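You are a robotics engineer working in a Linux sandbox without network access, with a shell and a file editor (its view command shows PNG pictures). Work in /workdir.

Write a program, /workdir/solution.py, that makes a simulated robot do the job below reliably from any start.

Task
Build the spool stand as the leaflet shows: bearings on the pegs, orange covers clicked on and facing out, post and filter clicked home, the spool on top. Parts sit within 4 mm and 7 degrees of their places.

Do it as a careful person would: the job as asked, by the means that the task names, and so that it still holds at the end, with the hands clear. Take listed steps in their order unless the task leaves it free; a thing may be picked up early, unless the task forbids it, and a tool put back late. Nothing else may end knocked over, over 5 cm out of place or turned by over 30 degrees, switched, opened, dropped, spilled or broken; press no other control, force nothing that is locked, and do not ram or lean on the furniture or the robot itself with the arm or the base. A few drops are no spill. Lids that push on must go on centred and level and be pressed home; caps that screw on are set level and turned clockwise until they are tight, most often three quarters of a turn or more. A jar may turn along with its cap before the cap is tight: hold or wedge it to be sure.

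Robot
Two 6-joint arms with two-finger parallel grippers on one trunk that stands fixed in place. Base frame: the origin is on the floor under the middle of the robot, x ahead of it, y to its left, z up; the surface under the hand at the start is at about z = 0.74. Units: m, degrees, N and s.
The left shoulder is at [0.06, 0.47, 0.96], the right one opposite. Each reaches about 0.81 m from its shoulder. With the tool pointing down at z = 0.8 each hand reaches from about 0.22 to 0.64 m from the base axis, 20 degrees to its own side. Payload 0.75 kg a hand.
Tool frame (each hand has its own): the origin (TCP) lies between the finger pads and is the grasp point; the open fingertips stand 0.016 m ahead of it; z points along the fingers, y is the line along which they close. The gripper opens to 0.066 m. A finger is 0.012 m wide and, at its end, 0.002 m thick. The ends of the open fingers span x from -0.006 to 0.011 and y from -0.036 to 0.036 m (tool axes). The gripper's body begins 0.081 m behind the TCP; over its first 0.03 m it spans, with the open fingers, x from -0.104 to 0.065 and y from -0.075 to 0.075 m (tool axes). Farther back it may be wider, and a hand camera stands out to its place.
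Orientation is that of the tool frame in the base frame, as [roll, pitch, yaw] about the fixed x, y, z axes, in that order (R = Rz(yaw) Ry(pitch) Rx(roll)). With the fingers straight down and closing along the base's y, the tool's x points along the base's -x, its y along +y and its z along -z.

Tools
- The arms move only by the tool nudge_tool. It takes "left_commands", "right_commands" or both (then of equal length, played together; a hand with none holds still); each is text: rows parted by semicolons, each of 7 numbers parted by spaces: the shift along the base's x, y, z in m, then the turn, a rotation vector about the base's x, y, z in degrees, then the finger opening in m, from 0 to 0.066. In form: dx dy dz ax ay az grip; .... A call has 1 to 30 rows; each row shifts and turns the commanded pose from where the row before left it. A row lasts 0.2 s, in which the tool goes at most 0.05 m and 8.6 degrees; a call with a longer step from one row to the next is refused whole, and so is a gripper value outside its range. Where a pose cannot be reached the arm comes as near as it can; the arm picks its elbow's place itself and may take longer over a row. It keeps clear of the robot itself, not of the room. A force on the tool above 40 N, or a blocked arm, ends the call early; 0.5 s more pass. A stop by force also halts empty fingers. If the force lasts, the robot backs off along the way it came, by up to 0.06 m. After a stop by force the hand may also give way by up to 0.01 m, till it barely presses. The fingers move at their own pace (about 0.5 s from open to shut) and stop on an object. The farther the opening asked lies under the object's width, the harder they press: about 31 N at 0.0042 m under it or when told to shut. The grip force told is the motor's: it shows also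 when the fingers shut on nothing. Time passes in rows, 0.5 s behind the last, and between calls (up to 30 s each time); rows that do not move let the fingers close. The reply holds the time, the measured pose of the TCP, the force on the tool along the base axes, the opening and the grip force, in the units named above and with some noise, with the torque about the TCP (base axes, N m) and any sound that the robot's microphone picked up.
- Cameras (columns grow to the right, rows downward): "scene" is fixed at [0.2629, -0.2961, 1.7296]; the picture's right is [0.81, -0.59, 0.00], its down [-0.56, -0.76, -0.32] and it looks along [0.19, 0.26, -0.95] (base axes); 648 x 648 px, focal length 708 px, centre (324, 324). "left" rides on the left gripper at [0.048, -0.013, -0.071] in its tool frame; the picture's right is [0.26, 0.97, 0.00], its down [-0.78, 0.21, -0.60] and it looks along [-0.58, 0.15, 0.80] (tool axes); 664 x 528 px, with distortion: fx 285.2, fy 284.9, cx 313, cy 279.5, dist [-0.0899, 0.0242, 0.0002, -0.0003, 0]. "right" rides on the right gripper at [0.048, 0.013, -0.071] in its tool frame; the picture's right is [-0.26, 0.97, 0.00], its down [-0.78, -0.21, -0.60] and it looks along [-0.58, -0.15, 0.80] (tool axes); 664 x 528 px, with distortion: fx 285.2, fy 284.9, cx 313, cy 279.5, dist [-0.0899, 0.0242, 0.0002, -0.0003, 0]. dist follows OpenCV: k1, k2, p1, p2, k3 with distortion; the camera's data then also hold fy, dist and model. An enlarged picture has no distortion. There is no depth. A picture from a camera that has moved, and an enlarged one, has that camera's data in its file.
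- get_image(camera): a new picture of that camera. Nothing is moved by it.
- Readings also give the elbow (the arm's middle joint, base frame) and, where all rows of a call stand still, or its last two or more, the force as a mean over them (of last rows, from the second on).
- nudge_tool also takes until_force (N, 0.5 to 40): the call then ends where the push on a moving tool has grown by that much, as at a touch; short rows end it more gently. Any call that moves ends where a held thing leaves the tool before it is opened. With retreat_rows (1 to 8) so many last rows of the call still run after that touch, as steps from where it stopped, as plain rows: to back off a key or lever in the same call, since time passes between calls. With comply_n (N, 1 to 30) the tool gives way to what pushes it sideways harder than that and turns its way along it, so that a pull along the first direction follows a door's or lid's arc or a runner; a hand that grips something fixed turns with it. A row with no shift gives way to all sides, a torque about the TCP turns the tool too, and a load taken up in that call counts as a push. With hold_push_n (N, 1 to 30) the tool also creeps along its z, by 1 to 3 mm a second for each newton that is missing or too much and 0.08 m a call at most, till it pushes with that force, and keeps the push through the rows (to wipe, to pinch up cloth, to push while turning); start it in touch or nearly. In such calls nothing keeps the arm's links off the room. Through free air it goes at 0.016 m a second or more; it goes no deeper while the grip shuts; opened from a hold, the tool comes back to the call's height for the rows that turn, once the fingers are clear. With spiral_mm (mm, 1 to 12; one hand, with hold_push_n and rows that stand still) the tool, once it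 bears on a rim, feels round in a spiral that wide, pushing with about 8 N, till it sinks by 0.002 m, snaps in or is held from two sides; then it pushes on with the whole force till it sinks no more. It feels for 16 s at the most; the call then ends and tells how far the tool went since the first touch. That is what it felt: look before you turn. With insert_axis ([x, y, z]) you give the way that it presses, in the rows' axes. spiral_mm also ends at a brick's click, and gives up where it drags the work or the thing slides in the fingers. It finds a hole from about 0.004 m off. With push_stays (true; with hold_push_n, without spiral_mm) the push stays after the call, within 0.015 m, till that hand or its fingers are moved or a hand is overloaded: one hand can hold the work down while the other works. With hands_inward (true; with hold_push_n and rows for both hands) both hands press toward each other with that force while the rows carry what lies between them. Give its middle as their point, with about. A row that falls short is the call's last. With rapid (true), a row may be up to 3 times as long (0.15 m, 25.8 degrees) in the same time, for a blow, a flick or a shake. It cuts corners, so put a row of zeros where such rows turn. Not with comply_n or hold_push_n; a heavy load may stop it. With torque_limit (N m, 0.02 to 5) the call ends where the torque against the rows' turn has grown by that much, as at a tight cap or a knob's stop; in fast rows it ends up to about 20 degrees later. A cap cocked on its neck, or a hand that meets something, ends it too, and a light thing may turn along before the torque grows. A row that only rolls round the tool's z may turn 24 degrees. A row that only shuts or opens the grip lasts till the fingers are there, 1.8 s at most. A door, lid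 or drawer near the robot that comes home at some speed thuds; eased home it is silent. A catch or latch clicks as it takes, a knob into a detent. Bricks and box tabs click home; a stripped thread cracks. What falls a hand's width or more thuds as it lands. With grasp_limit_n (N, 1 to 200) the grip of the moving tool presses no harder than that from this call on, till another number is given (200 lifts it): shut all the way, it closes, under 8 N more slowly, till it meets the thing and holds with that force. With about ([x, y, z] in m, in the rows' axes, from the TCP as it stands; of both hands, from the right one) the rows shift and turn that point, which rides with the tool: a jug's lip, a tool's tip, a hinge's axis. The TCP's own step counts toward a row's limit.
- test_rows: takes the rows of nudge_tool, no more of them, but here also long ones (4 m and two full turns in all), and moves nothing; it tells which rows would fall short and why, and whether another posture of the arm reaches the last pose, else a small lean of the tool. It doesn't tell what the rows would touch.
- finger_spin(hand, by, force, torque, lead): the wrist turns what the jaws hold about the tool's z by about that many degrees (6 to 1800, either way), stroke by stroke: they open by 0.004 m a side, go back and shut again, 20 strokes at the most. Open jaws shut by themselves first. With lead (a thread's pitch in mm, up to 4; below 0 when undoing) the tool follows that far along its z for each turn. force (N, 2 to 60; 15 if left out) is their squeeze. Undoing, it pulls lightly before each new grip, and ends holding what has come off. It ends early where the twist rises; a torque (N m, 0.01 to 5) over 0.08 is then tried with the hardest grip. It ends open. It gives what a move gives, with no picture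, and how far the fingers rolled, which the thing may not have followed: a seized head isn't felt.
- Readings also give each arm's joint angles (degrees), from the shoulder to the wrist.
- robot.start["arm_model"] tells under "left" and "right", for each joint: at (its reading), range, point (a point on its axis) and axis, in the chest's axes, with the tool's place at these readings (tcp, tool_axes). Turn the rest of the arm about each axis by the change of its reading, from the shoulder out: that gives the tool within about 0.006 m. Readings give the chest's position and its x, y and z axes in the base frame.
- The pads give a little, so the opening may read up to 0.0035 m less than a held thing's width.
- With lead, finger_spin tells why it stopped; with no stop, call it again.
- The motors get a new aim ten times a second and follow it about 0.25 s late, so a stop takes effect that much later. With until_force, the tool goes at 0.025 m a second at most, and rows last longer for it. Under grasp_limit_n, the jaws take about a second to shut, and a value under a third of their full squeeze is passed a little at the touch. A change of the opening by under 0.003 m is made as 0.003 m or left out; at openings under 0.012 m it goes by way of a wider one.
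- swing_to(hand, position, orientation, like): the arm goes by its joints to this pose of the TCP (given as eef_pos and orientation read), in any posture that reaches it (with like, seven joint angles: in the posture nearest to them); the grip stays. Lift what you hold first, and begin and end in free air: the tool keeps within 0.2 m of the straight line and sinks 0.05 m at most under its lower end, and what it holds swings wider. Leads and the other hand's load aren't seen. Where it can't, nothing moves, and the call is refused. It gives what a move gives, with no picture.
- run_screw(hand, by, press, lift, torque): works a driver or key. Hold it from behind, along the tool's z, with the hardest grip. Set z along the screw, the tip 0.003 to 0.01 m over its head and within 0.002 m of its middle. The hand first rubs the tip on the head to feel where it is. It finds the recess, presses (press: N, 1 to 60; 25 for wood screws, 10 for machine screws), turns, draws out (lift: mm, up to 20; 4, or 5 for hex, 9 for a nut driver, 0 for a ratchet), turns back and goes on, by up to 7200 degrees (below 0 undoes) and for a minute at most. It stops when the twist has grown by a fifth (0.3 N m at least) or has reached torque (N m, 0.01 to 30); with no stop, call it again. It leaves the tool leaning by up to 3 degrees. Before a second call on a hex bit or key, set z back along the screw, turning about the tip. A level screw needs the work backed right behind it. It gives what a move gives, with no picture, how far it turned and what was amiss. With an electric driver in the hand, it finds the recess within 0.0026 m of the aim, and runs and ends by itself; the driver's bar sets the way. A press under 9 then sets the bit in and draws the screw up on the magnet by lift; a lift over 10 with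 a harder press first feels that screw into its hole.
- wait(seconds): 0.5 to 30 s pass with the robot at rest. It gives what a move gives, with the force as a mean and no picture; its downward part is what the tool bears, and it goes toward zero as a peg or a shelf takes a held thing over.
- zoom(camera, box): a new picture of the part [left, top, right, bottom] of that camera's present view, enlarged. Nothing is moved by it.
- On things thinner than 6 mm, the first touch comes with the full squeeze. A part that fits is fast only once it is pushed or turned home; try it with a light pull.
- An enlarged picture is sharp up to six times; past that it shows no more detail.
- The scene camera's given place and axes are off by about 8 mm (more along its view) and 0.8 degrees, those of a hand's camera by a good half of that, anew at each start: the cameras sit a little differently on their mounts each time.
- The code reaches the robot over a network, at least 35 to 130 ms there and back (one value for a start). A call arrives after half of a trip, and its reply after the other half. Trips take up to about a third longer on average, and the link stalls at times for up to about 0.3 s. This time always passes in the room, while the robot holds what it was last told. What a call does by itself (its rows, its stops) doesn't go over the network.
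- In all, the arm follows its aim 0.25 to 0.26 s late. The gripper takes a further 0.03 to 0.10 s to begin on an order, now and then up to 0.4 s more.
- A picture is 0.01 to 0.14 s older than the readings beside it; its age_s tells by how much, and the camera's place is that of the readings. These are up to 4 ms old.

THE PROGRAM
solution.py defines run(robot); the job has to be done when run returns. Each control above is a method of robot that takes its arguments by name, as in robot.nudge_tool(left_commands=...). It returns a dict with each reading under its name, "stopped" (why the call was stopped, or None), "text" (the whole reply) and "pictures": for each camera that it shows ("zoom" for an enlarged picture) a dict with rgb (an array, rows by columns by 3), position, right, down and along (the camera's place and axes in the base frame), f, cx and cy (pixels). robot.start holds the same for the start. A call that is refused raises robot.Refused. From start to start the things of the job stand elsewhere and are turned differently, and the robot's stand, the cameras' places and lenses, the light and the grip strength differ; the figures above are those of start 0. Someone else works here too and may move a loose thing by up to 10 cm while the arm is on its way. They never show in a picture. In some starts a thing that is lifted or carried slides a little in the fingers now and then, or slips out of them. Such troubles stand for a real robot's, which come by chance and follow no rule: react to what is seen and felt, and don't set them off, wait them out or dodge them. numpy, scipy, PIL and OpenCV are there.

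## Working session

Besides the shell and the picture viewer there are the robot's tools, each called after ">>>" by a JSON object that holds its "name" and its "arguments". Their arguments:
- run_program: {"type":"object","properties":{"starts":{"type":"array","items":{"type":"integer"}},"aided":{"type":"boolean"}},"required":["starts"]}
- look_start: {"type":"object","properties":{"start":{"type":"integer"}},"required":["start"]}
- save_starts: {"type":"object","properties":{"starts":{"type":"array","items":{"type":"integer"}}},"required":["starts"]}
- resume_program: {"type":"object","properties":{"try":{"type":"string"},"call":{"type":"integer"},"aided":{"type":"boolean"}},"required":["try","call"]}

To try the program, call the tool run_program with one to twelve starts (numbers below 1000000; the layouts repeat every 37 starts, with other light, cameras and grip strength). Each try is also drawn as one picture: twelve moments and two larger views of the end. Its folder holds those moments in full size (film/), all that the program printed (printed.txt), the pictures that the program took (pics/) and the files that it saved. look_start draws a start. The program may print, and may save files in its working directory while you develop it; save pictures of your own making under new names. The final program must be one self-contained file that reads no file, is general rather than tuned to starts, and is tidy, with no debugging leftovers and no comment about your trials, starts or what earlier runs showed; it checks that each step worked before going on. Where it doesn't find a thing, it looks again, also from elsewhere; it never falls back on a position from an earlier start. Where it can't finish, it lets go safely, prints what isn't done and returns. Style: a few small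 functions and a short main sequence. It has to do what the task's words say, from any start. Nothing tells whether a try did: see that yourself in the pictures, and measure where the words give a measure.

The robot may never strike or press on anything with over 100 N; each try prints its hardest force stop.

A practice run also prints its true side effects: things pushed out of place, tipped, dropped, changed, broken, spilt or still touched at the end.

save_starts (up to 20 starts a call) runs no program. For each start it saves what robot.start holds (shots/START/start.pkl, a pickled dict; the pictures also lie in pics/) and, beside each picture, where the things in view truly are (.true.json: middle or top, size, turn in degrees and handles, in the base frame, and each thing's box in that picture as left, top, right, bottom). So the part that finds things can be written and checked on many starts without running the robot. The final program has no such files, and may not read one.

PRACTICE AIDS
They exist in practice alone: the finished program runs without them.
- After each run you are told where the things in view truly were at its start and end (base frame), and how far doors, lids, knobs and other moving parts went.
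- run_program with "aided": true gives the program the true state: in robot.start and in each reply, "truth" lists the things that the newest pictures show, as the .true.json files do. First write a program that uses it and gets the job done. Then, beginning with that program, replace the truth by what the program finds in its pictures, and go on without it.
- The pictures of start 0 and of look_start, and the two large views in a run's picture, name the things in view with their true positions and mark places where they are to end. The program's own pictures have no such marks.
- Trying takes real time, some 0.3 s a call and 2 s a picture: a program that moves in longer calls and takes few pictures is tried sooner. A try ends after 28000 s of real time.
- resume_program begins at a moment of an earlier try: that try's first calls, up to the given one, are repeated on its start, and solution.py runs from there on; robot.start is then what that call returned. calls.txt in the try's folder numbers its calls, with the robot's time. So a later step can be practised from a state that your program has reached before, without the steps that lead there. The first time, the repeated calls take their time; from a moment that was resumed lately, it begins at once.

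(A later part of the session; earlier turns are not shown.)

```bash
cd /workdir && cat src/f_survey.py src/g_plan.py
```

```text
# ------------------------------------------------------------------ survey

ON_TABLE, LEANING = [10, 10, 0, 0, 0, 8], [10, 10, 10, 15, 15, 15]
COUNTS = {BASE: 1, SPOOL: 1, RACK: 1, FRAME: 2, COVER: 2}


def landmarks(views):
    """The clear sightings in views that may be centimetres off, as (edges, thing, twin)."""
    seen = []
    for kind, count in COUNTS.items():
        found = [e for view in views for e in sightings(view, kind, patches(view, kind, kind.rests[:1], []), [20, 20, 20, 5, 5, 10])
                 if e.count > 0.6 * e.whole and angle(e.body.pose[2, :3], kind.rests[0][2, :3]) < 12]
        things = []
        for e in sorted(found, key=lambda e: -support([e], e.body)):
            if support([e], e.body) < 0.75:
                break
            alike = [(norm(gap(thing.pose, e.body.pose @ twin) * [1, 1, 0, 0, 0, 1.5]), thing, twin)
                     for thing in things for twin in kind.twins]
            distance, thing, twin = min(alike, key=lambda a: a[0], default=(np.inf, None, None))
            if distance < 60:
                seen.append((e, thing, twin))
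            elif len(things) < count:
                own = e.body.pose @ inv(kind.rests[0])
                yaw = np.degrees(np.arctan2(own[1, 1], own[0, 1])) - 90
                things.append(Body(kind, pose(e.body.pose[:3, 3] * [1, 1, 0]) @ turn(yaw * Z) @ kind.rests[0]))
                seen.append((e, things[-1], SAME))
    return seen


def calibrate(arms, views):
    """Find how far each joint is from its reading: all views have to agree on what lies where on the table."""
    marks = []
    for e, thing, twin in landmarks(views):
        world, off, weight, _ = e.match(0.3)
        pixel, depth = e.view.project(world)
        pixel += (off * e.view.f / depth)[:, None] * e.normal
        marks.append((e, thing, apply(inv(twin), e.points), pixel, 8 * weight / e.count ** 0.5))
    things = {thing: thing.pose for _, thing, *_ in marks}
    spread = np.r_[np.tile([1.0, 0.8, 0.8, 2.5, 1.5, 2.5], 2), np.tile([1, 1, 1, 0.2, 0.2, 0.2], len(views)), np.full(3 * len(things), 100)]

    def misfit(x):
        offsets, shakes, slides = np.split(x * spread, [12, 12 + 6 * len(views)])
        for arm, offset in zip(arms, offsets.reshape(2, 6)):
            arm.offsets = arm.usual_offsets = offset
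        for view, shake in zip(views, shakes.reshape(-1, 6)):
            view.pose = moved(forward(view.arm.side, view.reading + view.arm.offsets) @ view.mount, shake)
        for (thing, start), (dx, dy, yaw) in zip(things.items(), slides.reshape(-1, 3)):
            thing.pose = moved(start, [dx, dy, 0, 0, 0, yaw])
        return np.concatenate([x, *(((e.view.project(apply(thing.pose, points))[0] - pixel) * e.normal).sum(1) * weight
                                    for e, thing, points, pixel, weight in marks)])
    misfit(least_squares(misfit, np.zeros(len(spread)), loss='soft_l1', max_nfev=25).x)


def fit_all(views, body, others, spread=ON_TABLE, reach=4):
    """Fit a body to all views, each of which may be a little off; gives the matched edges."""
    views = [copy.copy(view) for view in views]
    groups = [Group([view], pose(body.middle), [1, 1, 1, 0.3, 0.3, 0.3]) for view in views]
    return fit(views, [body], [Group([body], pose(body.middle), spread), *groups], reach, others)


def evidence(edges, body, doubt=0.5):
    """The share of a body that is borne out; a cover has to show its ends too, for a strip of wood may pass for the rest."""
    return support(edges, body, doubt=doubt * max([e.whole for e in edges], default=1), strict=body.shape is COVER)


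def confirm(views, body, others):
    return evidence(fit_all(views, body, others), body)


def plausible(edges, known):
    """Whether enough of a sighted thing is in view, and it neither is a known one nor lies inside one or the table."""
    body = edges.body
    return (edges.count > 0.4 * edges.whole and all(norm(body.middle - other.middle) > 8 for other in known)
            and room([body], known, 0) > -2 - body.shape.radius / 15 - 6 * support([edges], body) ** 2)


def find(views, kind, rests, known):
    """The things of a kind that the views show, as (support, body), best first."""
    found = [(confirm(views, e.body, known), e.body) for view in views
             for e in sightings(view, kind, patches(view, kind, rests, known), ON_TABLE, known)
             if support([e], e.body) > 0.25 and plausible(e, known)]
    best = []
    for share, body in sorted(found, key=lambda f: -f[0]):
        if all(norm((body.middle - other.middle)[:2]) > 15 for _, other in best):
            best.append((share, body))
    return best


def lifted(kind, T):
    """A thing at a pose, or as much higher as keeps it out of the table."""
    return Body(kind, pose(max(0, TABLE - bottom([Body(kind, T)])) * Z) @ T)


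def recognise(close, views, body, known, fallen):
    """From an enlarged view of something that was found, and the others: how it lies or leans, as (evidence, body)."""
    kind = body.shape

    def best(guesses, *freedom):
        fits = [fit_all([close, *views], guess, known, *freedom) for guess in guesses]
        if edges := max((edges for edges in fits if edges and plausible(edges[0], known)), key=merit, default=None):
            return (evidence(edges[:1], edges[0].body, 0.02) + evidence(edges[1:], edges[0].body)) / 2, edges[0].body
        return 0.0, body
    places = resting(close, kind, kind.rests, close.project(body.middle)[0], kind.middle, known)
    seen = sorted(sightings(close, kind, places, ON_TABLE, known, 3), key=lambda e: -merit([e]))
    tilted = [lifted(kind, turn(tilt, guess.middle) @ guess.pose) for guess in [body, *(e.body for e in seen[:3])]
              for tilt in [0 * X, *ring(10 if kind is SPOOL else 20, 0, sides=5)] if fallen]
    lies, leans = best([e.body for e in seen if plausible(e, known)][:3]), best(tilted, LEANING, 8)
    share, body = leans if leans[0] > lies[0] + 0.1 else lies
    return share, lifted(kind, body.pose)


# ---------------------------------------------------------------- planning

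NEAREST = 345  # Nothing is put nearer to the robot than this, for the table ends a little nearer.


class Trouble(Exception):
    """A step has not worked."""


def hand(T, opening):
    return [Body(fingers(round(opening)), T), Body(PALM, T)]


def backed(T, distance):
    return T @ pose(-distance * Z)


def hidden(part, eye, others):
    """The share of a part that other bodies hide from an eye."""
    points = apply(part.pose, part.shape.skin[::1 + len(part.shape.skin) // 60])
    return np.any([other.shape.hides(apply(inv(other.pose), eye), apply(inv(other.pose), points)) for other in others], 0).mean()


def crowding(free):
    return 6 * np.exp(-free / 1.5) if free > 1.0 else np.inf


def cheapest(options, extra_cost, count, slack=0.0):
    """The best few of (cost, option), with an extra cost that is only worked out where it can matter."""
    best = []
    for cost, option in sorted(options, key=lambda o: o[0])[:3000]:
        if cost + slack >= (best[-1][0] if len(best) == count else np.inf):
            break
        cost += extra_cost(option)
        if cost < np.inf:
            best = sorted([*best, (cost, option)], key=lambda o: o[0])[:count]
    return best


def choose(ranked, purpose):
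    """The first of some (cost, option)."""
    if not ranked or ranked[0][0] == np.inf:
        raise Trouble(f'there is no way to {purpose}')
    return ranked[0][1]


class Grasp:
    """A pose of the tool in a part's axes and the part's width there; closing may twist the part."""

    def __init__(self, tool, width, twist=0, plain=None):
        self.tool, self.width, self.twist, self.plain = tool, width, twist, tool if plain is None else plain
        self.original = self
        self.opening = 66 if twist else min(66, width + 12)

    def on(self, part):
        T = part.pose @ self.tool
        return turn(self.twist * Z, (T @ PADS)[:3, 3]) @ T

    def twin(self, twin):
        grasp = Grasp(twin @ self.tool, self.width, 0, twin @ self.plain)
        grasp.original = self
        return grasp

    def slipped(self, tool):
        return Grasp(tool, self.width, 0, self.plain)

    def squared(self):
        """The nearest tool pose at which both pads lie flat on the part."""
        pads, axis = self.tool @ PADS, self.plain[:3, 1]
        z, at = pads[:3, 2], pads[:3, 3]
        return facing(z - axis * (z @ axis), axis, at - axis * ((at - self.plain[:3, 3]) @ axis)) @ inv(PADS)


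@functools.cache
def grasps(kind):
    """All (cost, grasp) in which the hand touches a part with its fingertips alone."""
    found = {}
    for (point, axis, width, *makeshift), sign, swing, depth in itertools.product(kind.pinches, (1, -1), range(0, 360, 15), kind.depths):
        tool = pose(point) @ turn(swing * axis) @ facing(X if axis[2] > 0.5 else Z, sign * axis) @ pose([-3.6, 0, depth - 16])
        if clearance(hand(tool, width + 8), [Body(kind, SAME)], 4) > 3.3:
            edge_on = kind is BEARING and max(0, 3 - 6 * abs(unit(apply(tool, EYE))[2]))
            for grasp in map(Grasp(tool, width).twin, kind.twins):
                found[tuple((grasp.tool + 0.0123).round(1).flat)] = 1.5 / (depth + 1) + edge_on + sum(makeshift), grasp
    return list(found.values())


def posture(side, T):
    """A cost of a tool pose near the table, least with the fingers straight down and the joints at ease."""
    return (angle(T[:3, 2], -Z) / 45) ** 2 + strain(side, T) if T[2, 2] < -0.45 else np.inf


def unsteadiness(side, T):
    """A cost of fine work with the arm stretched or the wrist nearly straight."""
    return max(0, norm((T[:3, 3] - shoulder(side))[:2]) - 600) / 40 + max(0, 40 - backward(side, T)[4]) / 15


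def access(side, T, opening, obstacles):
    """The cost of bringing a hand to a pose along its fingers."""
    free = min(room(hand(backed(T, distance), opening), obstacles, 6) for distance in (0, 10, 30))
    return crowding(free) + 0.3 * strain(side, backed(T, 50))


def picks(side, part, choices, obstacles, count=120):
    """The best of the (cost, grasp) to pick a part up; closing on its flat sides may twist it into line."""
    options = [(cost + posture(side, grasp.on(part)) + abs(twist) / 5, grasp)
               for cost, plain in choices if abs((part.pose @ plain.tool)[2, 1]) < 0.75
               for twist in (range(-30, 31, 15) if part.shape in (FRAME, COVER) and abs((plain.tool @ PADS)[0, 3]) < 20 else [0])
               for grasp in [Grasp(plain.tool, plain.width, twist)]]

    def extra_cost(grasp):
        T = grasp.on(part)
        closing = [Body(fingers(round(width)), T) for width in np.arange(grasp.width, grasp.opening, 8)]
        return (access(side, T, grasp.opening, obstacles) + crowding(clearance(hand(T, grasp.opening), [part], 6))
                + (np.inf if clearance(closing, obstacles, 1) < 0.5 else 0))
    return cheapest(options, extra_cost, count, 0.5)


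def beside(part, spot, direction, margin):
    """The first place from a spot on that is clear of a part by a margin."""
    while part.shape.distance(apply(inv(part.pose), [spot]), margin) < margin:
        spot = spot + direction
    return spot


def drags(part, obstacles):
    """The best (cost, (side, tool pose, way, on top)) to shift a part with the shut fingertips behind it, or else on top of it."""
    headings, low = ring(1, 0, sides=12), np.r_[part.middle[:2], bottom([part]) + 5]
    touches = [(beside(part, apply(part.pose, point), Z, 3), headings, True) for point, *_ in part.shape.pinches]
    touches += [(beside(part, low, -heading, margin), [heading], False) for heading in headings for margin in (8, 16)]
    options = []
    for (spot, ways, on_top), side, lean, roll in itertools.product(touches, (1, -1), (0, 15, 25, 35, 45, 55), range(0, 360, 45)):
        outward = unit((spot - shoulder(side)) * [1, 1, 0])
        T = facing(np.tan(np.radians(lean)) * outward - Z, outward, spot) @ turn(roll * Z) @ pose([-3.6, 0, -16])
        cost = posture(side, T) + (6 if on_top else 1 - abs(T[:3, 1] @ ways[0])) if spot[2] < TABLE + 55 else np.inf
        options += [(cost + norm((part.middle + way)[:2] - [400, -250 * side]) / 20, (side, T, way, on_top))
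                    for length in (35, 70) for way in np.multiply(ways, length) if way[0] > min(-1, NEAREST - part.middle[0])]

    @functools.cache
    def afterwards(*way):
        there = Body(part.shape, pose(way) @ part.pose)
        return min([15, *(cost for side in (1, -1) for cost, _ in picks(side, there, grasps(part.shape), obstacles, 1))])

    def extra_cost(option):
        side, T, way, _ = option
        free = [clearance([Body(part.shape, pose(share * way + 2 * Z) @ part.pose), *hand(pose(share * way) @ T, 0)], obstacles, 30)
                for share in (0.3, 0.6, 1)]
        cost = access(side, T, 0, [part, *obstacles]) + crowding(min(free)) + (30 - free[-1]) / 5 + strain(side, pose(way) @ T)
        return cost + afterwards(*way) if cost < np.inf else cost
    return cheapest(options, extra_cost, 1)


def free_spots(side, kind, grasp, obstacles):
    """The best (cost, tool pose) to put a part on the table, as nearly at rest as the grasp allows."""
    own, options = inv(grasp.tool), []
    for pitch, yaw in itertools.product(range(-60, 61, 15), range(-90, 91, 45)):
        T = turn(yaw * Z) @ turn(pitch * Y) @ facing(-Z, Y)
        foot, lowest = bottom([Body(kind, T @ own)]), bottom([Body(kind, T @ own), *hand(T, 66)])
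        tilt = kind.oddness(T @ own)
        for x, y in itertools.product(range(NEAREST, 560, 30), range(-420, 300, 30)):
            spot = pose([x, y, TABLE + 2 - lowest] - apply(T @ own, kind.middle) * [1, 1, 0]) @ T
            options.append((posture(side, spot) + (tilt + foot - lowest) / 10 + np.hypot(x - 400, y) / 200, spot))
    return cheapest(options, lambda T: crowding(clearance([Body(kind, T @ own), *hand(T, 66)], obstacles, 80) / 10), 1)


def placings(side, holds, seat, obstacles, count):
    """The best of the (cost, grasp) to put a part into its seat."""
    def extra_cost(grasp):
        start, end = (seat.goal(out) @ grasp.tool for out in (seat.depth + 8, seat.stop))
        return (access(side, end, grasp.width + 6, obstacles) + 0.3 * strain(side, start) + unsteadiness(side, end)
                + crowding(room(hand(start, grasp.width) + hand(end, grasp.width), obstacles, 6)))
    return cheapest([(cost + posture(side, seat.goal() @ grasp.tool), grasp) for cost, grasp in holds], extra_cost, count, 0.3)


def meeting(kind, side, first, second, obstacles):
    """The cost and the part's pose for a hand-over from the arm on this side."""
    sharing = crowding(clearance(hand(first.tool, first.opening), hand(second.tool, second.opening), 9) - 2)
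    if sharing == np.inf:
        return np.inf, None
    sharing += 4 * hidden(Body(kind, SAME), apply(backed(second.tool, 25), EYE), hand(first.tool, first.width))
    a, b = first.tool[:3, 2], second.tool[:3, 2]
    own = facing(a + b + 0.01 * first.tool[:3, 0], side * (a - b), (first.tool[:3, 3] + second.tool[:3, 3]) / 2)
    options = []
    for at, pitch, yaw in itertools.product([(400, 30, 890), (380, 0, 960)], range(-60, 61, 30), (-25, 0, 25)):
        P = pose(at) @ turn(yaw * Z) @ turn(pitch * Y) @ facing(-Z, Y) @ inv(own)
        options.append((strain(side, P @ first.tool) + strain(-side, P @ second.tool) + (pitch / 90) ** 2 + (at[2] - 890) / 100, P))
    best = cheapest(options, lambda P: crowding(
        room([Body(kind, P), *hand(P @ first.tool, 66), *hand(P @ second.tool, 66)], obstacles, 30) - 20), 1)
    return (sharing + best[0][0] / 3, best[0][1]) if best else (np.inf, None)


def hand_over_cost(kind, side, holds, takes, obstacles, later=lambda grasp: 0.0):
    """The cost and the two grasps of the best hand-over between two lists of (cost, grasp)."""
    between = np.degrees(np.arccos(0.99999 * np.inner(*([grasp.tool[:3, 2] for _, grasp in them] for them in (holds, takes)))))
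    costs = np.add.outer([cost for cost, _ in holds], [cost for cost, _ in takes]) + 2 + ((between - 130) / 60) ** 2
    options = [(costs[i, j], (holds[i][1], takes[j][1])) for i, j in zip(*np.nonzero(between > 80))]

    def extra_cost(pair):
        cost = meeting(kind, side, *pair, obstacles)[0]
        return cost + later(pair[1].original) if cost < np.inf else cost
    return (cheapest(options, extra_cost, 1, 0.7) or [(np.inf, (None, None))])[0]


def route(holds, choices, seat, obstacles):
    """From lists of (cost, grasp) for each side: the side and grasp that lead to a seat most easily.

    The third value is the grasp with which the other hand has to take over, or None.
    """
    kind, found = seat.kind, [(np.inf, None)]
    holds = {side: own for side, own in holds.items() if own}
    for side, own in holds.items():
        alike = {grasp.twin(twin): (cost, grasp) for cost, grasp in own for twin in kind.twins}
        for cost, best in placings(side, [(cost, twin) for twin, (cost, _) in alike.items()], seat, obstacles, 1):
            found.append((cost, (side, alike[best][1], None)))
    if min(cost for cost, _ in found) < 5:
        return min(found, key=lambda o: o[0])
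    last = {side: [(cost, grasp.twin(twin)) for cost, grasp in placings(side, choices, seat, obstacles, 10)
                   for twin in kind.twins] for side in (1, -1)}
    for side, own in holds.items():
        if last[-side]:
            cost, pair = hand_over_cost(kind, side, own[:40], last[-side], obstacles)
            found.append((cost, (side, *pair)))
    for side, own in holds.items():
        if last[side] and min(cost for cost, _ in found) > (least := last[side][0][0] + 2.5) + own[0][0] + 4:
            cost, pair = hand_over_cost(kind, side, own[:5], choices, obstacles, functools.cache(
                lambda grasp: hand_over_cost(kind, -side, [(0, grasp)], last[side], obstacles)[0] - least))
            found.append((cost + least, (side, *pair)))
    return min(found, key=lambda o: o[0])


class Seat:
    """Where a kind of part belongs on another; it goes in against that one's z axis.

    Measured from home, the part first touches at depth, is surely in at bite, and is let go at stop.
    play is how far it may shift and turn in there.
    """

    def __init__(self, kind, on, at, depth=0, bite=0, stop=0, play=(0.2, 0.2, 2, 1, 1, 1)):
        self.kind, self.on, self.at = kind, on, at
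        self.depth, self.bite, self.stop, self.play = depth, bite, stop, play
        self.part, self.done, self.tried, self.drags = None, False, [], 0

    def choices(self):
        """The (cost, grasp) for its part, dearer where they are like ones that have been tried in vain."""
        costs, choices = zip(*grasps(self.kind))
        tools, failures = np.array([grasp.tool for grasp in choices]), np.zeros(len(choices))
        for grasp in self.tried:
            apart = np.min([norm((tools - twin @ grasp.tool) * [60, 60, 60, 1], axis=(1, 2)) for twin in self.kind.twins], 0)
            failures += np.exp(-apart / 50)
        return list(zip(costs + failures ** 2, choices))

    def goal(self, out=0.0):
        return self.on.part.pose @ pose(out * Z) @ self.at

    def miss(self, part):
        """How far a part stands out of this seat, and how far it is off to the side where it has to go in."""
        off = gap(self.at, inv(self.on.part.pose) @ part.pose)
        reach = {FRAME: 25, COVER: 40, POST: 8, FILTER: 6, SPOOL: 45}.get(self.kind, 0)
        matters = (0.75, 0.3, 0.75) if self.kind is SPOOL else 1  # The spool rolls into place by itself.
        return off[2], norm(np.r_[off[:2], reach * np.radians(off[5])] * matters)


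def leaflet_steps(base):
    frames = [Seat(FRAME, base, facing(s * X, Z, (9.75 * s, 0, 49.5)), 18, 3, 0, (0.7, 0.7, 1, 2.5, 0.7, 1)) for s in (1, -1)]
    rollers = [seat for frame in frames for seat in [
        *(Seat(BEARING, frame, pose((x, 0, 10.5)), 13.5, 12.4, 10) for x in (-40, 40)), Seat(COVER, frame, pose(15.45 * Z), 5, 2.1, 1)]]
    post = Seat(POST, base, pose((0, -96.3, 15.4)), 14, 11)
    return [*frames, *rollers, post, Seat(FILTER, post, pose(58 * Z), 10.5, 7.5), Seat(SPOOL, base, facing(X, Z, (0, 0, 119.9)), 4, 2, 0, [2] * 6)]


def hardest_step(at, obstacles):
    """The cost of the seat that is hardest to reach with the base at this pose."""
    base = Seat(BASE, None, SAME)
    base.part = Body(BASE, at)
    bodies, costs = [base.part, *obstacles], []
    for seat in leaflet_steps(base):
        costs.append(min((cost for side in (1, -1) for cost, _ in placings(side, grasps(seat.kind), seat, bodies, 1)), default=99))
        seat.part = Body(seat.kind, seat.goal())
        bodies.append(seat.part)
    return max(costs)


def handy_place(base, obstacles):
    """Where the base should stand: where it is, or up to 32 mm from there if that brings its seats within reach."""
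    if hardest_step(base.pose, obstacles) < 4:
        return base.pose
    options = []
    for way, yaw in itertools.product([0 * X, *ring(32, 0, sides=8)], (0, -15, 15)):
        T = pose(way) @ turn(yaw * Z, base.middle) @ base.pose
        options.append((crowding(clearance([Body(BASE, T)], obstacles, 50) / 5) + abs(yaw) / 50, T))
    best = cheapest(options, lambda T: hardest_step(T, obstacles), 1)
    return best[0][1] if best else base.pose
```

```bash
cd /workdir && cat src/h_arm.py src/i_cell.py
```

```text
# -------------------------------------------------------------------- arms

# How far each joint's aim has to lead it before it moves, and how far a move of it then scatters.
PLAY = np.array([0.15, 0.8, 0.4, 0.16, 0.18, 0.12])
SCATTER = np.array([0.1, 0.13, 0.2, 0.13, 0.2, 0.2])
# Degrees that each joint gives per N m.
SOFTNESS = np.array([1.3, 0.22, 0.25, 0.6, 0.45, 1.0])
WORKPLACE = np.array(list(itertools.product(range(350, 600, 20), range(-400, 200, 20), [TABLE])))
DETOURS = [(0, 0), (0, 40), (0, 90), (0, 160), (120, 40), (0, 240)]


class Arm:
    """One arm with its gripper and camera. Poses and joint angles are the true ones, as far as known."""

    def __init__(self, cell, name, side):
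        self.cell, self.name, self.side = cell, name, side
        self.offsets = self.usual_offsets = np.zeros(6)
        self.held = self.grasp = self.picked_at = None
        self.opening, self.doubt = 66, 1.0
        self.tint, self.camera_known = np.ones(3), False
        self.read(cell.robot.start)
        self.aim = self.reading - sag(side, self.q)
        self.lens = {key: value for key, value in cell.robot.start['pictures'][name].items() if key != 'rgb'}
        self.mount = inv(self.pose) @ facing(self.lens['along'], self.lens['down'], 1000 * self.lens['position'])

    def read(self, reply):
        axes = Rotation.from_euler('xyz', reply[self.name + '_orientation'], degrees=True).as_matrix()
        self.reading = backward(self.side, pose(1000 * np.array(reply[self.name + '_eef_pos']), axes))
        self.width, self.force = 1000 * reply[self.name + '_width'], np.array(reply[self.name + '_ft_force'])
        if self.held:
            self.held.pose = self.pose @ inv(self.grasp.tool)

    @property
    def q(self):
        return self.reading + self.offsets

    @property
    def pose(self):
        return forward(self.side, self.q)

    @property
    def other(self):
        return next(arm for arm in self.cell.arms if arm is not self)

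    def correct(self, seen):
        """Take over the tool's pose as it was seen; that holds till the arm travels on."""
        self.offsets, self.doubt = backward(self.side, seen) - self.reading, 0.25
        if self.held:
            self.grasp = self.grasp.slipped(inv(self.held.pose) @ self.pose)

    def bodies(self, q=None):
        """Hand, forearm and what is held, now or at other joint angles."""
        chain = links(self.side, self.q if q is None else q)
        load = [Body(self.held.shape, chain[-1] @ inv(self.grasp.tool))] if self.held else []
        return [*hand(chain[-1], self.width), Body(WRIST, chain[3]), *load]

    def send(self, aims, rest=1):
        """Lead the motors' aim through these joint angles; gives the last reply."""
        rows = []
        for aim in aims:
            for q in np.linspace(self.aim, aim, int(abs(aim - self.aim).max() / 4) + 2)[1:]:
                step = gap(forward(self.side, self.aim), forward(self.side, q))
                parts = int(max(norm(step[:3]) / 45, norm(step[3:]) / 8)) + 1
                rows += [step / parts] * parts
                self.aim = q
        rows = [' '.join(f'{v:.6f}' for v in (*row[:3] / 1000, *row[3:], self.opening / 1000)) for row in rows + [np.zeros(6)] * rest]
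        for k in range(0, len(rows), 30):
            reply = self.cell.robot.nudge_tool(**{self.name + '_commands': ';'.join(rows[k:k + 30])})
            for arm in self.cell.arms:
                arm.read(reply)
            self.cell.snaps += any(sound in reply['text'] for sound in ('snap', 'click'))
            if reply['stopped'] or 'out of reach' in reply['text']:
                self.aim = self.reading - sag(self.side, self.q)
                raise Trouble(f'the {self.name} arm fell short: {reply["stopped"] or "out of reach"}')
        if self.held and abs(self.width + 1 - self.grasp.width) > 4:
            raise Trouble(f'the {self.held.shape.name} has slipped in the {self.name} hand')
        return reply

    def follow(self, stops, learn=1.0):
        """Go through these joint angles, leading each joint by its play, and learn from the miss."""
        aims, q = [], self.q
        for stop in stops:
            lead = PLAY * np.sign(np.round(stop - q, 2))
            aims += [q + lead, stop + lead]
            q = stop
        reply = self.send([aim - self.offsets - sag(self.side, aim) for aim in aims])
        self.aim = self.aim + learn * (lead != 0) * np.clip(self.q - q, -3, 3)
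        return reply

    def slide(self, goal, learn=0.6):
        """Take the tool to a pose on a straight line."""
        start, step = self.pose, gap(self.pose, goal)
        n = int(max(norm(step[:3]) / 30, norm(step[3:]) / 10)) + 1
        return self.follow([backward(self.side, moved(start, step * (k + 1) / n)) for k in range(n)], learn)

    def settle(self, goal, tolerance, tries=8, spot=SAME, weights=np.diag([1, 1, 1, 0.6, 0.6, 0.6]), learn=0.4):
        """Bring a spot that rides with the tool close to a pose, each time with as few joints as will do."""
        for _ in range(tries):
            miss = weights @ gap(self.pose @ spot, goal)
            if norm(miss) < tolerance or miss[2] < 0 and self.force[2] > 20:
                break
            J = weights @ np.array([gap(self.pose @ spot, forward(self.side, self.q + 0.01 * e) @ spot) for e in np.eye(6)]).T / 0.01
            options = []
            for used in itertools.product((0, 1), repeat=6):
                step = np.linalg.solve((J * used).T @ (J * used) + 0.05 * np.eye(6), (J * used).T @ miss)
                left = norm(miss - J @ step)
                options.append((left > 0.6 * norm(miss), left ** 2 + norm(J * used * SCATTER) ** 2, step))
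            self.follow([self.q + min(options, key=lambda o: o[:2])[2]], learn)

    def bear_down(self, goal, spot, force):
        """Keep the tool at a pose and lead each joint so that a spot that rides with it presses straight down."""
        q = backward(self.side, goal)
        heights = np.array([(forward(self.side, q + step) @ spot)[2, 3] for step in np.eye(7, 6)])
        torques = force * np.degrees(heights[6] - heights[:6]) / 1000
        self.send([q - self.offsets - sag(self.side, q) + SOFTNESS * torques + PLAY * np.clip(torques, -1, 1)])

    def travel(self, goal):
        """Take the tool to a pose through free air, over what is in the way."""
        obstacles = self.cell.obstacles(self.held) + self.other.bodies()
        ends = self.q, backward(self.side, goal)
        at_ends = min(free - 0.3 * abs(free) - 1 for q in ends for free in [room(self.bodies(q), obstacles, 40)])
        for margin, detours in itertools.product((25, 12), sorted(itertools.product(DETOURS, repeat=2), key=np.sum)):
            between = [np.clip(backward(self.side, pose([0, -self.side * aside, up]) @ T), *LIMITS.T)
                       for (aside, up), T in zip(detours, (self.pose, goal)) if up]
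            stops = [ends[0], *between, ends[1]]
            path = np.vstack([np.linspace(a, b, int(norm((b - a) * [1, 1, 1, 0.4, 0.4, 0.25]) / 1.5) + 2) for a, b in zip(stops, stops[1:])])
            if all(room(self.bodies(q), obstacles, 30) >= min(margin, at_ends) for q in np.r_[path[3::7], path]):
                self.offsets, self.doubt = self.usual_offsets, 1.0
                return self.follow(stops[1:])
        raise Trouble(f'the {self.name} arm has no free way')

    def grip(self, opening):
        self.opening = opening
        return self.send([], rest=3)

    def picture(self, points=None):
        """An undistorted picture, enlarged on some points."""
        frame = [0, 0, 664, 528]
        if points is not None:
            local = apply(inv(self.pose @ self.mount), points)
            rays = np.clip(local[:, :2] / np.maximum(local[:, 2:], 10), -1.3, 1.3)
            r2 = (rays ** 2).sum(1, keepdims=True)
            pixels = self.lens['f'] * rays * (1 + self.lens['dist'][0] * r2 + self.lens['dist'][1] * r2 ** 2)
            middle = np.clip((pixels.min(0) + pixels.max(0)) / 2 + [self.lens['cx'], self.lens['cy']], 40, [624, 488])
            half = np.maximum(np.ptp(pixels, axis=0) / 2 + 4, 55)
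            frame = np.clip(np.r_[middle - half, middle + half], 0, frame[2:] * 2).astype(int).tolist()
        return self.cell.robot.zoom(camera=self.name, box=frame)['pictures']['zoom']

    def learn_camera(self, shots):
        """Learn the camera's tint from the table, and its true place from the open fingers."""
        self.tint *= 0.9 * np.median(np.vstack([self.view(*shot).colours(WORKPLACE) for shot in shots]), 0)
        views = [View(picture, self.tint, self.mount, inv(self.mount), fingers(66)) for picture, _ in shots]
        guesses = [Body(fingers(round(self.width), 'dark'), pose(depth * Z)) for depth in (0, -7, 7, -14, 14)]

        def fitted(tips):
            shift_all([tips], pose(align(views[0], [tips], 14)[1]))
            return merit(fit(views, [tips], [Group([tips], SAME, [6, 6, 6, 0.4, 0.4, 0.4])], 6))
        self.mount, self.camera_known = inv(max(guesses, key=fitted).pose) @ self.mount, True

    def view(self, picture, reading):
        at = forward(self.side, reading + self.offsets) @ self.mount
        view = View(picture, self.tint, at, self.mount, fingers(round(self.width)))
        view.arm, view.reading = self, reading
        return view

    def look(self, points=None):
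        return self.view(self.picture(points), self.reading)


# -------------------------------------------------------------------- cell

STOCK = {BASE: 1, SPOOL: 1, LEAFLET: 1, RACK: 1, FRAME: 2, COVER: 2, FILTER: 1, BEARING: 4, POST: 1}
CARRIERS = {SPOOL: CHOCK, HELD_POST: HOLDER}
POSTS = [(330, 130, 1020), (280, 170, 980, -10), (420, 110, 980, 30), (400, 320, 1060, 30), (310, 380, 1000)]
FAR_POSTS = [(380, 0, 1000, 10), (520, 220, 1000, 20), (450, 520, 1020, 20), (270, 520, 1000, -5)]
# How a part may have slid or turned between the pads, as steps along and about the tool's axes, the likelier ones first.
SLIPS = [sign * size * np.eye(6)[axis] for axis, size in [
    (4, 8), (4, 16), (2, 4), (0, 5), (5, 9), (3, 9), (4, 27), (4, 40), (4, 55), (4, 70)] for sign in (1, -1)]


def looking_down(side, x, y, z, pitch=3):
    return pose([x, -side * y, z]) @ turn(-pitch * Y) @ facing(-Z, Y)


def around(body, margin):
    return apply(body.pose, box(*zip(body.shape.low - margin, body.shape.high + margin)))


def fit_load(arm, views, others):
    """Find how the held part sits in the fingers, even if it has slipped; gives the group in which it may move on."""
    part, pads = arm.held, arm.pose @ PADS
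    last = gap(SAME, inv(PADS) @ inv(arm.grasp.tool) @ arm.grasp.squared() @ PADS)
    part.pose = arm.pose @ inv(arm.grasp.squared())
    group = Group([part], pads, [2, 0.3, 2, 0.7, 6, 0.7])
    best_fit(views, part, group, [last, *SLIPS], others)
    return group


class Cell:
    """The robot and what it knows of the things on the table."""

    def __init__(self, robot):
        self.robot = robot
        self.arms = [Arm(self, 'left', -1), Arm(self, 'right', 1)]
        self.things, self.snaps = [], 0
        self.neighbour = Body(NEIGHBOUR, SAME)
        self.base = Seat(BASE, None, SAME)
        self.seats = leaflet_steps(self.base)

    def arm(self, side):
        return self.arms[side > 0]

    def obstacles(self, *apart_from):
        return [body for body in [*self.things, PEDESTAL, self.neighbour] if body not in apart_from]

    def stand(self):
        """The base and all that is on it."""
        return [seat.part for seat in [self.base, *self.seats] if seat.part]

    def begun(self):
        return any(seat.tried for seat in self.seats)

    def park(self, arm):
        spot = looking_down(arm.side, 290, 400, 1040)
        if norm(gap(arm.pose, spot)) > 15:
            arm.opening = arm.opening if arm.held else 66
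            arm.travel(spot)

    def look_round(self, arm, posts):
        """Views of the table from one hand; the first ones also show its camera's tint and true place."""
        shots = []
        for post in posts:
            arm.travel(looking_down(arm.side, *post))
            shots.append((arm.picture(), arm.reading))
        if not arm.camera_known:
            arm.learn_camera(shots)
        self.park(arm)
        return [arm.view(picture, reading) for picture, reading in shots]

    def survey(self, farther=False):
        """Look over the whole table and bring the list of things up to date."""
        for arm in self.arms:
            self.park(arm)
        views = [view for arm in self.arms for view in self.look_round(arm, POSTS + FAR_POSTS * farther)]
        if not self.begun():
            calibrate(self.arms, views)
        if self.base.part:
            self.follow_stand(views)
        if any(arm.held for arm in self.arms):
            return
        for body in self.loose(*STOCK):
            if body.shape is not LEAFLET and confirm(views, body, self.things) < body.shape.sure:
                self.things.remove(body)
        for kind in filter(self.missing, STOCK):
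            self.search(views, kind)
        for kind in filter(self.missing, (kind for kind in STOCK if len(kind.rests) > 1)):
            self.search_fallen(views, kind)
        self.base.part = self.base.part or next(iter(self.loose(BASE)), None)
        self.neighbour.pose = pose(max([self.neighbour.pose[1, 3], *(body.middle[1] for body in self.things)]) * Y)

    def follow_stand(self, views):
        """Find the base again; what is on it goes with it."""
        base, *parts = self.stand()
        before = base.pose
        if confirm(views, base, self.things) < BASE.sure:
            base.pose = next((body.pose for share, body in find(views, BASE, BASE.rests, [PEDESTAL]) if share > BASE.sure), before)
        shift_all(parts, base.pose @ inv(before))

    def missing(self, kind):
        return STOCK[kind] - sum(body.shape is kind for body in self.things)

    def look_closer(self, views, body):
        """An enlarged view of a thing from the post that showed it best."""
        best = max((Edges(view, body, self.things) for view in views), key=lambda e: e.scale * (e.count / (e.whole + 1)) ** 2).view
        self.park(best.arm.other)
        best.arm.travel(best.pose @ inv(best.mount))
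        return best.arm.look(around(body, 20))

    def known(self, *unsure):
        return [body for body in self.obstacles(self.neighbour) if body.shape not in unsure]

    def search(self, views, kind):
        """Note the missing things of a kind that clearly lie in the usual way; small ones get a closer look."""
        sought = HELD_POST if kind is POST else kind
        carrier, least = CARRIERS.get(sought), max(0.4, sought.sure + 0.2 * (self.begun() and len(sought.rests) > 1))
        for share, body in find(views, sought, sought.rests[:1], self.known(carrier))[:self.missing(kind) + 2]:
            if self.missing(kind) and sought.radius < 70:
                share, body = recognise(self.look_closer(views, body), views, body, self.known(carrier), self.begun())
            if self.missing(kind) and share > least:
                self.note(views, body, carrier)

    def note(self, views, body, carrier):
        """Add a thing and its carrier to the list; the post's holder may be empty."""
        if carrier:
            at = body.pose if carrier is HOLDER else facing(Z, body.pose[:3, 2], [*body.pose[:2, 3], TABLE])
            self.things = [thing for thing in self.things if thing.shape is not carrier] + [Body(carrier, at)]
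        if carrier is HOLDER:
            body = Body(POST, body.pose @ pose(5.5 * Z))
        if carrier is not HOLDER or confirm(views, copy.copy(body), self.things) > POST.sure:
            self.things.append(body)

    def search_fallen(self, views, kind):
        """Note the likeliest sighting of a missing part, however it lies."""
        known = self.known(CHOCK)
        found = [recognise(self.look_closer(views, body), views, body, known, True) for _, body in find(views, kind, kind.rests, known)[:3]]
        share, body = max(found, key=lambda f: f[0], default=(0, None))
        if share > kind.sure + 0.12:
            self.things.append(body)

    def loose(self, *kinds):
        taken = self.stand() + [arm.held for arm in self.arms]
        return [body for body in self.things if body.shape in kinds and body not in taken]

    def forget(self, part):
        if part in self.loose(*STOCK):
            self.things.remove(part)

    def observe(self, eyes, groups, points, reach):
        """Look at some points with one or both hands, and correct the groups, the hands and what they hold."""
        views = [arm.look(points) for arm in eyes]
        tips = [Body(view.fingers, arm.pose) for arm, view in zip(eyes, views)]
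        loads = [arm.held for arm in eyes if arm.held]
        bodies = [*dict.fromkeys(body for group in groups for body in group.members), *loads]
        palms = {arm: Body(PALM, arm.pose) for arm in self.arms}
        others = [*self.obstacles(*bodies), *tips, *palms.values()]
        for arm, view in zip(eyes, views):
            if arm.held:
                groups = [*groups, fit_load(arm, [view, *(other for other in views if other is not view and reach < 5)], others)]
        for arm, view, tip in zip(eyes, views, tips):
            own = [body for body in (view, tip, palms[arm], arm.held) if body]
            groups = [*groups, Group(own, arm.pose, arm.doubt * np.array([5, 5, 5, 2, 2, 2]))]
            for width in (reach, 8) if reach > 16 else [reach]:
                groups[-1].shift(-align(view, [body for body in bodies if body not in own], width, bodies + others)[1])
        edges = fit(views, bodies + tips * (reach < 5), groups, min(reach, 5), others)
        for arm, tip in zip(eyes, tips):
            arm.correct(tip.pose)
        return edges
```

```bash
cd /workdir && cat src/j_skills.py src/k_main.py
```

```text
# ------------------------------------------------------------------ skills

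def check_hold(arm):
    """Look how the part really sits in the fingers."""
    if support(arm.cell.observe([arm], [], around(arm.held, 8), 2), arm.held) < 0.35:
        raise Trouble(f'the {arm.held.shape.name} sits askew in the {arm.name} hand')


def withdraw(arm, opening):
    """Open the fingers and take them straight back."""
    arm.held = None
    arm.grip(min(66, opening))
    arm.slide(backed(arm.pose, 45))


def let_go(arm, opening):
    """Withdraw; a part that comes loose by that may tip over and has to be found anew."""
    part = arm.held
    withdraw(arm, opening)
    arm.cell.forget(part)


def sight_part(arm, part, reach):
    """Look at a part that is in the other hand or lies loose; gives the share of it that this hand's view bears out."""
    cell = arm.cell
    if part is arm.other.held:
        edges = cell.observe([arm, arm.other], [], around(part, reach + 15), reach)
    else:
        both = [part] + [holder for holder in cell.loose(HOLDER) if norm(holder.pose[:3, 3] - part.pose[:3, 3]) < 15]
        points = np.vstack([around(body, reach + 3) for body in both])
        tilt = 6 if len(both) == 1 and part.shape.oddness(part.pose) > 4 else 0.5
        edges = cell.observe([arm], [Group(both, pose(part.middle), [6, 6, 0.5, tilt, tilt, 6])], points, reach)
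    return support([e for e in edges if e.view.arm is arm], part)


def approach(arm, part, grasp):
    """Bring the open fingers to a part by sight."""
    arm.opening = grasp.opening
    arm.travel(backed(grasp.on(part), 50))
    for distance, reach, least, tries in ((22, 18, 0.35, 2), (0, 5, 0.35, 3), (0, 2, 0.25, 6)):
        if sight_part(arm, part, reach) < least:
            arm.cell.forget(part)
            raise Trouble(f'the {part.shape.name} is not where it was')
        goal = backed(grasp.on(part), distance)
        if norm(gap(arm.pose, goal)[:3]) > 4:
            arm.slide(goal)
        if norm(gap(arm.pose, goal)[:3]) > 9:
            raise Trouble(f'the {arm.name} hand is held up on its way to the {part.shape.name}')
        arm.settle(goal, 1.2, tries)


def take(arm, part, grasp):
    approach(arm, part, grasp)
    arm.grip(0)
    if grasp.twist and arm.width > grasp.width + 2:
        arm.held, arm.grasp = part, Grasp(inv(part.pose) @ arm.pose, arm.width + 1)
    if abs(arm.width + 1 - grasp.width) > 3:
        raise Trouble(f'the grip on the {part.shape.name} missed')
    arm.held, arm.grasp, arm.picked_at = part, Grasp(grasp.tool, grasp.width), None


def pick(arm, part, grasp):
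    arm.cell.park(arm.other)
    take(arm, part, grasp)
    arm.picked_at = arm.pose
    arm.slide(pose(20 * Z) @ arm.pose)
    arm.slide(pose(35 * Z) @ arm.pose)
    check_hold(arm)


def hand_over(giver, grasp):
    cell, taker, part = giver.cell, giver.other, giver.held
    cell.park(taker)
    giver.travel(meeting(part.shape, giver.side, giver.grasp, grasp, cell.obstacles(part))[1] @ giver.grasp.tool)
    take(taker, part, grasp)
    withdraw(giver, giver.grasp.opening)
    cell.park(giver)
    check_hold(taker)


def set_down(arm):
    """Put the held part on a free spot of the table; the spool would roll, so it goes back where it came from."""
    kind, spot = arm.held.shape, arm.picked_at
    if kind is not SPOOL or spot is None:
        spot = choose(free_spots(arm.side, kind, arm.grasp, arm.cell.obstacles(arm.held)), f'set the {kind.name} down')
    arm.cell.park(arm.other)
    arm.travel(pose(45 * Z) @ spot)
    arm.slide(spot)
    let_go(arm, arm.grasp.opening)


def drag(cell, part):
    """Drag a part that can't be gripped where it lies to a freer place that is easier to reach."""
    if not (best := drags(part, cell.obstacles(part))):
        cell.forget(part)
    side, T, way, on_top = choose(best, f'pick up a {part.shape.name}')
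    arm, touch = cell.arm(side), Grasp(inv(part.pose) @ T, 0)
    touch.opening = 0
    cell.park(arm.other)
    approach(arm, part, touch)
    start = arm.pose
    for depth in range(4, 13, 2) if on_top else [0]:
        arm.slide(pose(-depth * Z) @ start, 0)
        if arm.force[2] > 12:
            break
    depth += 4 * (on_top and way @ T[:3, 2] < 1)  # Fingers that trail ride up.
    for step in (way / 5 - depth * Z, way - depth * Z, way + 40 * Z):
        arm.slide(pose(step) @ start, 0)
    raise Trouble(f'the {part.shape.name} had to be dragged within reach first')


def slide_base(cell, goal):
    """Slide the empty base over the table by its block."""
    base = cell.base.part
    if norm(gap(base.pose, goal)) < 8:
        return
    options = [(cost + strain(side, goal @ grasp.tool), (cell.arm(side), grasp))
               for side in (1, -1) for cost, grasp in picks(side, base, grasps(BASE), cell.obstacles(base))]
    arm, grasp = choose(sorted(options, key=lambda o: o[0]), 'slide the base')
    cell.park(arm.other)
    take(arm, base, grasp)
    arm.held, base.pose = None, goal
    arm.slide(pose(Z) @ goal @ grasp.tool, 0)
    withdraw(arm, 66)
    sight_stand(arm, 8, None, 20)


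def pick_one(cell, seat, choices):
    """Pick up the easiest part for a seat, but first one that has fallen onto the base."""
    holds = {part: {side: picks(side, part, choices, cell.obstacles(part)) for side in (1, -1)} for part in cell.loose(seat.kind)}
    if not holds:
        raise Trouble(f'a {seat.kind.name} is not in sight')
    ease = {part: min(own[0][0] if own else 99 for own in holds[part].values()) for part in holds}
    part = min(holds, key=lambda part: ease[part] + 2 * clearance([part], [cell.base.part], 9))
    if ease[part] > (9 + 10 * seat.drags if bottom([part]) < TABLE + 3 else 50):
        seat.drags += 1
        drag(cell, part)
    plain = sorted(((own[0][0], (side, own[0][1])) for side, own in holds[part].items() if own), key=lambda o: o[0])
    side, grasp, *_ = route(holds[part], choices, seat, cell.obstacles(part))[1] or choose(plain, f'pick up a {seat.kind.name}')
    seat.tried.append(grasp)
    pick(cell.arm(side), part, grasp)


def fetch(cell, seat):
    """Get a part into a hand, in a grasp that suits its seat; gives that hand."""
    choices = seat.choices()
    if not any(arm.held for arm in cell.arms):
        pick_one(cell, seat, choices)
    for _ in range(5):
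        arm = next(arm for arm in cell.arms if arm.held)
        way = route({arm.side: [(0, arm.grasp)]}, choices, seat, cell.obstacles(arm.held))[1]
        if way is None:
            break
        if way[2] is None:
            return arm
        seat.tried.append(way[2])
        hand_over(arm, way[2])
    set_down(next(arm for arm in cell.arms if arm.held))
    raise Trouble(f'the {seat.kind.name} has to be taken in another way')


def watch(arm, seat):
    """Take the free hand's camera to where it sees a seat well, and from another side than the working hand's."""
    cell, worker = arm.cell, arm.other
    ready = Body(seat.kind, seat.goal(seat.depth + 2))
    tool = ready.pose @ worker.grasp.tool
    working = [body for T in (tool, backed(tool, 60), seat.goal() @ worker.grasp.tool) for body in hand(T, worker.width)]
    middle, others = seat.goal(seat.depth / 2)[:3, 3], cell.obstacles(worker.held, seat.on.part)
    own_ray = unit(middle - (tool @ worker.mount)[:3, 3])
    options = []
    for heading, slope, distance in itertools.product(range(0, 360, 15), (15, 27, 40), (210, 280, 360, 450)):
        ray = (turn(heading * Z) @ turn(slope * Y))[:3, 0]
        T = facing(ray, -Z, middle - distance * ray) @ turn(15 * arm.side * Z) @ inv(arm.mount)
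        options.append((strain(arm.side, T) + 3 * (ray @ own_ray) ** 2 + distance / 200, T))

    def extra_cost(T):
        return 8 * hidden(ready, (T @ arm.mount)[:3, 3], others + working[:2]) + crowding(room(hand(T, 66), others + working, 50) - 35)
    arm.opening = 66
    arm.travel(choose(cheapest(options, extra_cost, 1), f'watch the {seat.kind.name}'))


def loose_stand(cell, spread=4):
    """The ways in which the stand and the parts on it may have moved."""
    groups = [Group(cell.stand(), cell.base.part.pose, [spread, spread, 0, 0, 0, spread / 2])]
    for seat in cell.seats:
        if seat.part and (seat.kind is FRAME or not seat.done):
            groups.append(Group([seat.part, *(s.part for s in cell.seats if s.on is seat and s.part)], seat.part.pose, seat.play))
            if seat.done:
                groups[-1].total = off = gap(SAME, inv(seat.goal()) @ seat.part.pose)
                groups[-1].move(np.clip(off / seat.play, -2.5, 2.5) * seat.play - off)
    return groups


def sight_stand(arm, spread, points, reach):
    """Look with one hand at where the stand is."""
    cell = arm.cell
    if support(cell.observe([arm], loose_stand(cell, spread), points, reach), *cell.stand()) < 0.3:
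        raise Trouble('the base is not where it was')


def offer(arm, seat):
    """Bring the held part close in front of its seat, with the other hand watching."""
    cell, part = arm.cell, arm.held
    twins = [(0, arm.grasp.twin(twin)) for twin in part.shape.twins]
    arm.grasp = choose(placings(arm.side, twins, seat, cell.obstacles(part), 1), f'offer the {part.shape.name}')
    part.pose = arm.pose @ inv(arm.grasp.tool)
    cell.park(arm.other)
    arm.travel(pose(45 * Z) @ seat.goal(seat.depth + 8) @ arm.grasp.tool)
    view = arm.look()
    if sum(Edges(view, body, cell.obstacles()).border.sum() for body in cell.stand()) > 60:
        sight_stand(arm, 8, None, 20)
    watch(arm.other, seat)
    arm.slide(seat.goal(seat.depth + 6) @ arm.grasp.tool)
    sight_stand(arm.other, 0.5, around(cell.base.part, 30), 36)


def gauge(arm, seat, part, reach):
    """Look with both hands at how a part stands to its seat; gives how far it is out and aside."""
    points = np.r_[around(part, reach + 4), around(Body(seat.kind, seat.goal()), reach + 12)]
    if support(arm.cell.observe([arm, arm.other], loose_stand(arm.cell), points, reach), part) < 0.3:
        raise Trouble(f'the {seat.kind.name} is not where it should be')
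    return seat.miss(part)


def aim_at(arm, seat, out, tolerance, tries):
    """Settle the held part in line with its seat and this far out of it."""
    way = seat.on.part.pose[:3, 2]
    weights = np.diag([1, 1, 1] + 3 * [max(0.4, np.radians(seat.kind.radius))])
    weights[:3, :3] -= 0.5 * np.outer(way, way)
    weights[3:, 3:] += 1.2 * (seat.kind is COVER) * np.outer(way, way)
    lifted = max(0, seat.on.miss(seat.on.part)[0] - 0.7) if seat.on.kind is FRAME else 0
    free = max(out, seat.miss(arm.held)[0]) > seat.depth + 0.4
    arm.settle(pose(-lifted * Z) @ seat.goal(out), tolerance, tries, inv(arm.grasp.tool), weights, 0.4 if free else 0.1)


def start_in(arm, seat):
    """Line the held part up with its seat and feed it in by small steps, till the cameras show that it stays in."""
    inside, depths = 0, []
    for step in range(30):
        out, aside = gauge(arm, seat, arm.held, 3 if step else 4)
        inside, depths = inside + 1 if out < seat.bite and aside < 1.6 else 0, [*depths, out]
        if inside > 1 and out < depths[-2] + 0.15 and (aside < 0.65 + seat.play[0] or inside > 5):
            return
        if out > seat.depth + 4.5 or aside > 3:
            arm.slide(seat.goal(seat.depth + 3) @ arm.grasp.tool)
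            aim_at(arm, seat, seat.depth + 3, 1, 4)
        elif aside > (1.0 if out > seat.depth + 2 else 1.6):
            aim_at(arm, seat, seat.depth + 0.5, 0.7, 6)
        elif not inside and step > 1 and np.ptp(depths[-3:]) < 0.5:
            aim_at(arm, seat, out + 1.5, 0.6, 5)
        else:
            aim_at(arm, seat, max(-2, out - max(2.5, step / 5, seat.depth - out)), 0.8, 2)
    raise Trouble(f'the {seat.kind.name} does not go in')


def press(arm, seat):
    """Push the held part straight down, harder and harder, till it snaps in."""
    for _ in range(3):
        arm.slide(seat.goal(2) @ arm.grasp.tool, 0)
        gauge(arm, seat, arm.held, 3)
        for force in range(4, 40, 4):
            arm.bear_down(seat.goal() @ arm.grasp.tool, inv(arm.grasp.tool), force)
            if arm.cell.snaps:
                return arm.slide(arm.pose, 0)
            if norm(arm.force) > 33:
                break
    raise Trouble(f'the {seat.kind.name} does not snap in')


def place(arm, seat):
    """Put the held part into its seat and let go of it, still pushing lightly so that it doesn't come loose."""
    part = arm.held
    offer(arm, seat)
    arm.cell.snaps = 0
    try:
        start_in(arm, seat)
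        if seat.kind in (POST, FILTER):
            press(arm, seat)
    except Trouble:
        arm.slide(seat.goal(seat.depth + 8) @ arm.grasp.tool)
        raise
    seat.part = part
    withdraw(arm, arm.grasp.width + (13 if seat.kind is COVER else 8))


def check_seated(arm, seat):
    """Make sure that a part that was let go is in its seat; if not, it counts as loose again."""
    try:
        out, aside = gauge(arm, seat, seat.part, 4)
        if out > seat.stop + 3 or aside > 3:
            raise Trouble(f'the {seat.kind.name} has not stayed in its seat')
    except Trouble:
        seat.part = None
        raise


def pinches(cell, seat, x, places):
    """Pinch a frame together with the part on its peg at x, at each (aside, deep) in turn; gives the widths.

    The stand is too light to push against, so the force has to stay between the fingers.
    """
    frame, part = seat.on.part, seat.part
    options = [(posture(arm.side, frame.pose @ tips @ inv(PADS)), (arm, tips))
               for arm in cell.arms for swing in range(-60, 61, 15) for sign in (1, -1)
               for tips in [pose(x * X) @ turn(swing * Z) @ facing(-Y, sign * Z)]]
    arm, tips = choose(cheapest(options, lambda o: access(
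        o[0].side, frame.pose @ o[1] @ inv(PADS), 40, cell.obstacles(*cell.stand())), 1), f'pinch the {seat.kind.name}')
    cell.park(arm.other)
    thick = apply(inv(frame.pose) @ part.pose, part.shape.corners)[:, 2].max()
    arm.opening = thick + 12

    def tool(aside, deep):
        return frame.pose @ pose((thick / 2 - 1) * Z) @ tips @ pose([aside - 3.6, 0, deep - 16])
    arm.travel(tool(0, -42))
    sight_stand(arm, 4, around(frame, 30), 12)
    arm.slide(tool(0, -18))
    for aside, deep in places:
        sight_stand(arm, 4, around(frame, 15), 4)
        arm.slide(tool(aside, -7))
        arm.slide(tool(aside, deep))
        arm.settle(tool(aside, deep), 1, 3)
        arm.grip(0)
        thick = arm.width + 1
        arm.grip(thick + 13)
        arm.slide(backed(arm.pose, 7 + deep))
        yield arm, thick


def squeeze_bearing(cell, seat):
    """Pinch a bearing flush with its peg's tip, then walk it home with pinches left and right of the peg."""
    for arm, thick in pinches(cell, seat, seat.at[0, 3], [(0, 4)] + [(10.5, 0), (-10.5, 0)] * 5):
        seat.part.pose = seat.goal(max(0, thick - 14.2))
        if thick < 14.8:
            break
    arm.slide(backed(arm.pose, 40))
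    if thick < 11:
        seat.part = None
    if not 11 < thick < 16:
        raise Trouble('the bearing is not home on its peg')


def squeeze_cover(cell, seat):
    """Pinch a cover midway between its pegs till it snaps on."""
    cell.snaps = 0
    for arm, thick in pinches(cell, seat, 0, [(0, 4), (0, 2), (0, 7), (12, 4), (-12, 4)]):
        if thick < 24.6 or cell.snaps:
            break
    arm.slide(backed(arm.pose, 40))
    if thick < 22:
        seat.part = None
    if not 22 < thick < 25.1:
        raise Trouble('the cover has not snapped on')


# -------------------------------------------------------------------- main

def mount(cell, seat):
    """Do what is left to do for one seat."""
    if not seat.part:
        arm = fetch(cell, seat)
        place(arm, seat)
        check_seated(arm, seat)
    if seat.kind is BEARING:
        squeeze_bearing(cell, seat)
    if seat.kind is COVER:
        squeeze_cover(cell, seat)
    if seat.kind is not FRAME:
        seat.part.pose = seat.goal()
    seat.done = True


def free_hands(cell, keep):
    """Take the hands clear after a trouble; a part stays in a hand only if it is to be kept and sits well."""
    for arm in sorted(cell.arms, key=lambda arm: bool(arm.held)):
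        with contextlib.suppress(Trouble):
            arm.grip(arm.opening)
        if not arm.held or arm.width < 3 or arm.other.held:
            let_go(arm, arm.width + 12 if arm.opening == 0 else arm.opening)
            continue
        arm.grasp.width = arm.width + 1
        arm.slide(pose(40 * Z) @ arm.pose)
        with contextlib.suppress(Trouble):
            if keep:
                check_hold(arm)
                continue
        set_down(arm)


def persist(cell, step, *subjects, tries=10):
    """Try a step till it works, with a fresh look over the table after each failure."""
    for attempt in range(tries):
        try:
            if attempt:
                free_hands(cell, keep=attempt % 3)
                cell.survey(farther=any(map(cell.missing, STOCK)))
            step(cell, *subjects)
            return True
        except (Trouble, cell.robot.Refused) as trouble:
            print(f'Trying again: {trouble}.')
    return False


def take_stock(cell):
    if not cell.things:
        cell.survey()
    for kind in filter(cell.missing, STOCK):
        raise Trouble(f'a {kind.name} is not in sight')


def run(robot):
    cell = Cell(robot)
    persist(cell, take_stock, tries=3)
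    if cell.base.part:
        persist(cell, slide_base, handy_place(cell.base.part, cell.obstacles(cell.base.part)), tries=3)
        all(persist(cell, mount, seat) for seat in cell.seats if not seat.done)
    with contextlib.suppress(Trouble, robot.Refused):
        if any(arm.held for arm in cell.arms):
            free_hands(cell, keep=False)
    for arm in cell.arms:
        with contextlib.suppress(Trouble, robot.Refused):
            cell.park(arm)
    left = [seat.kind.name for seat in cell.seats if not seat.done]
    print(f'Not done: {", ".join(left)}.' if left else 'The spool stand is built.')
```

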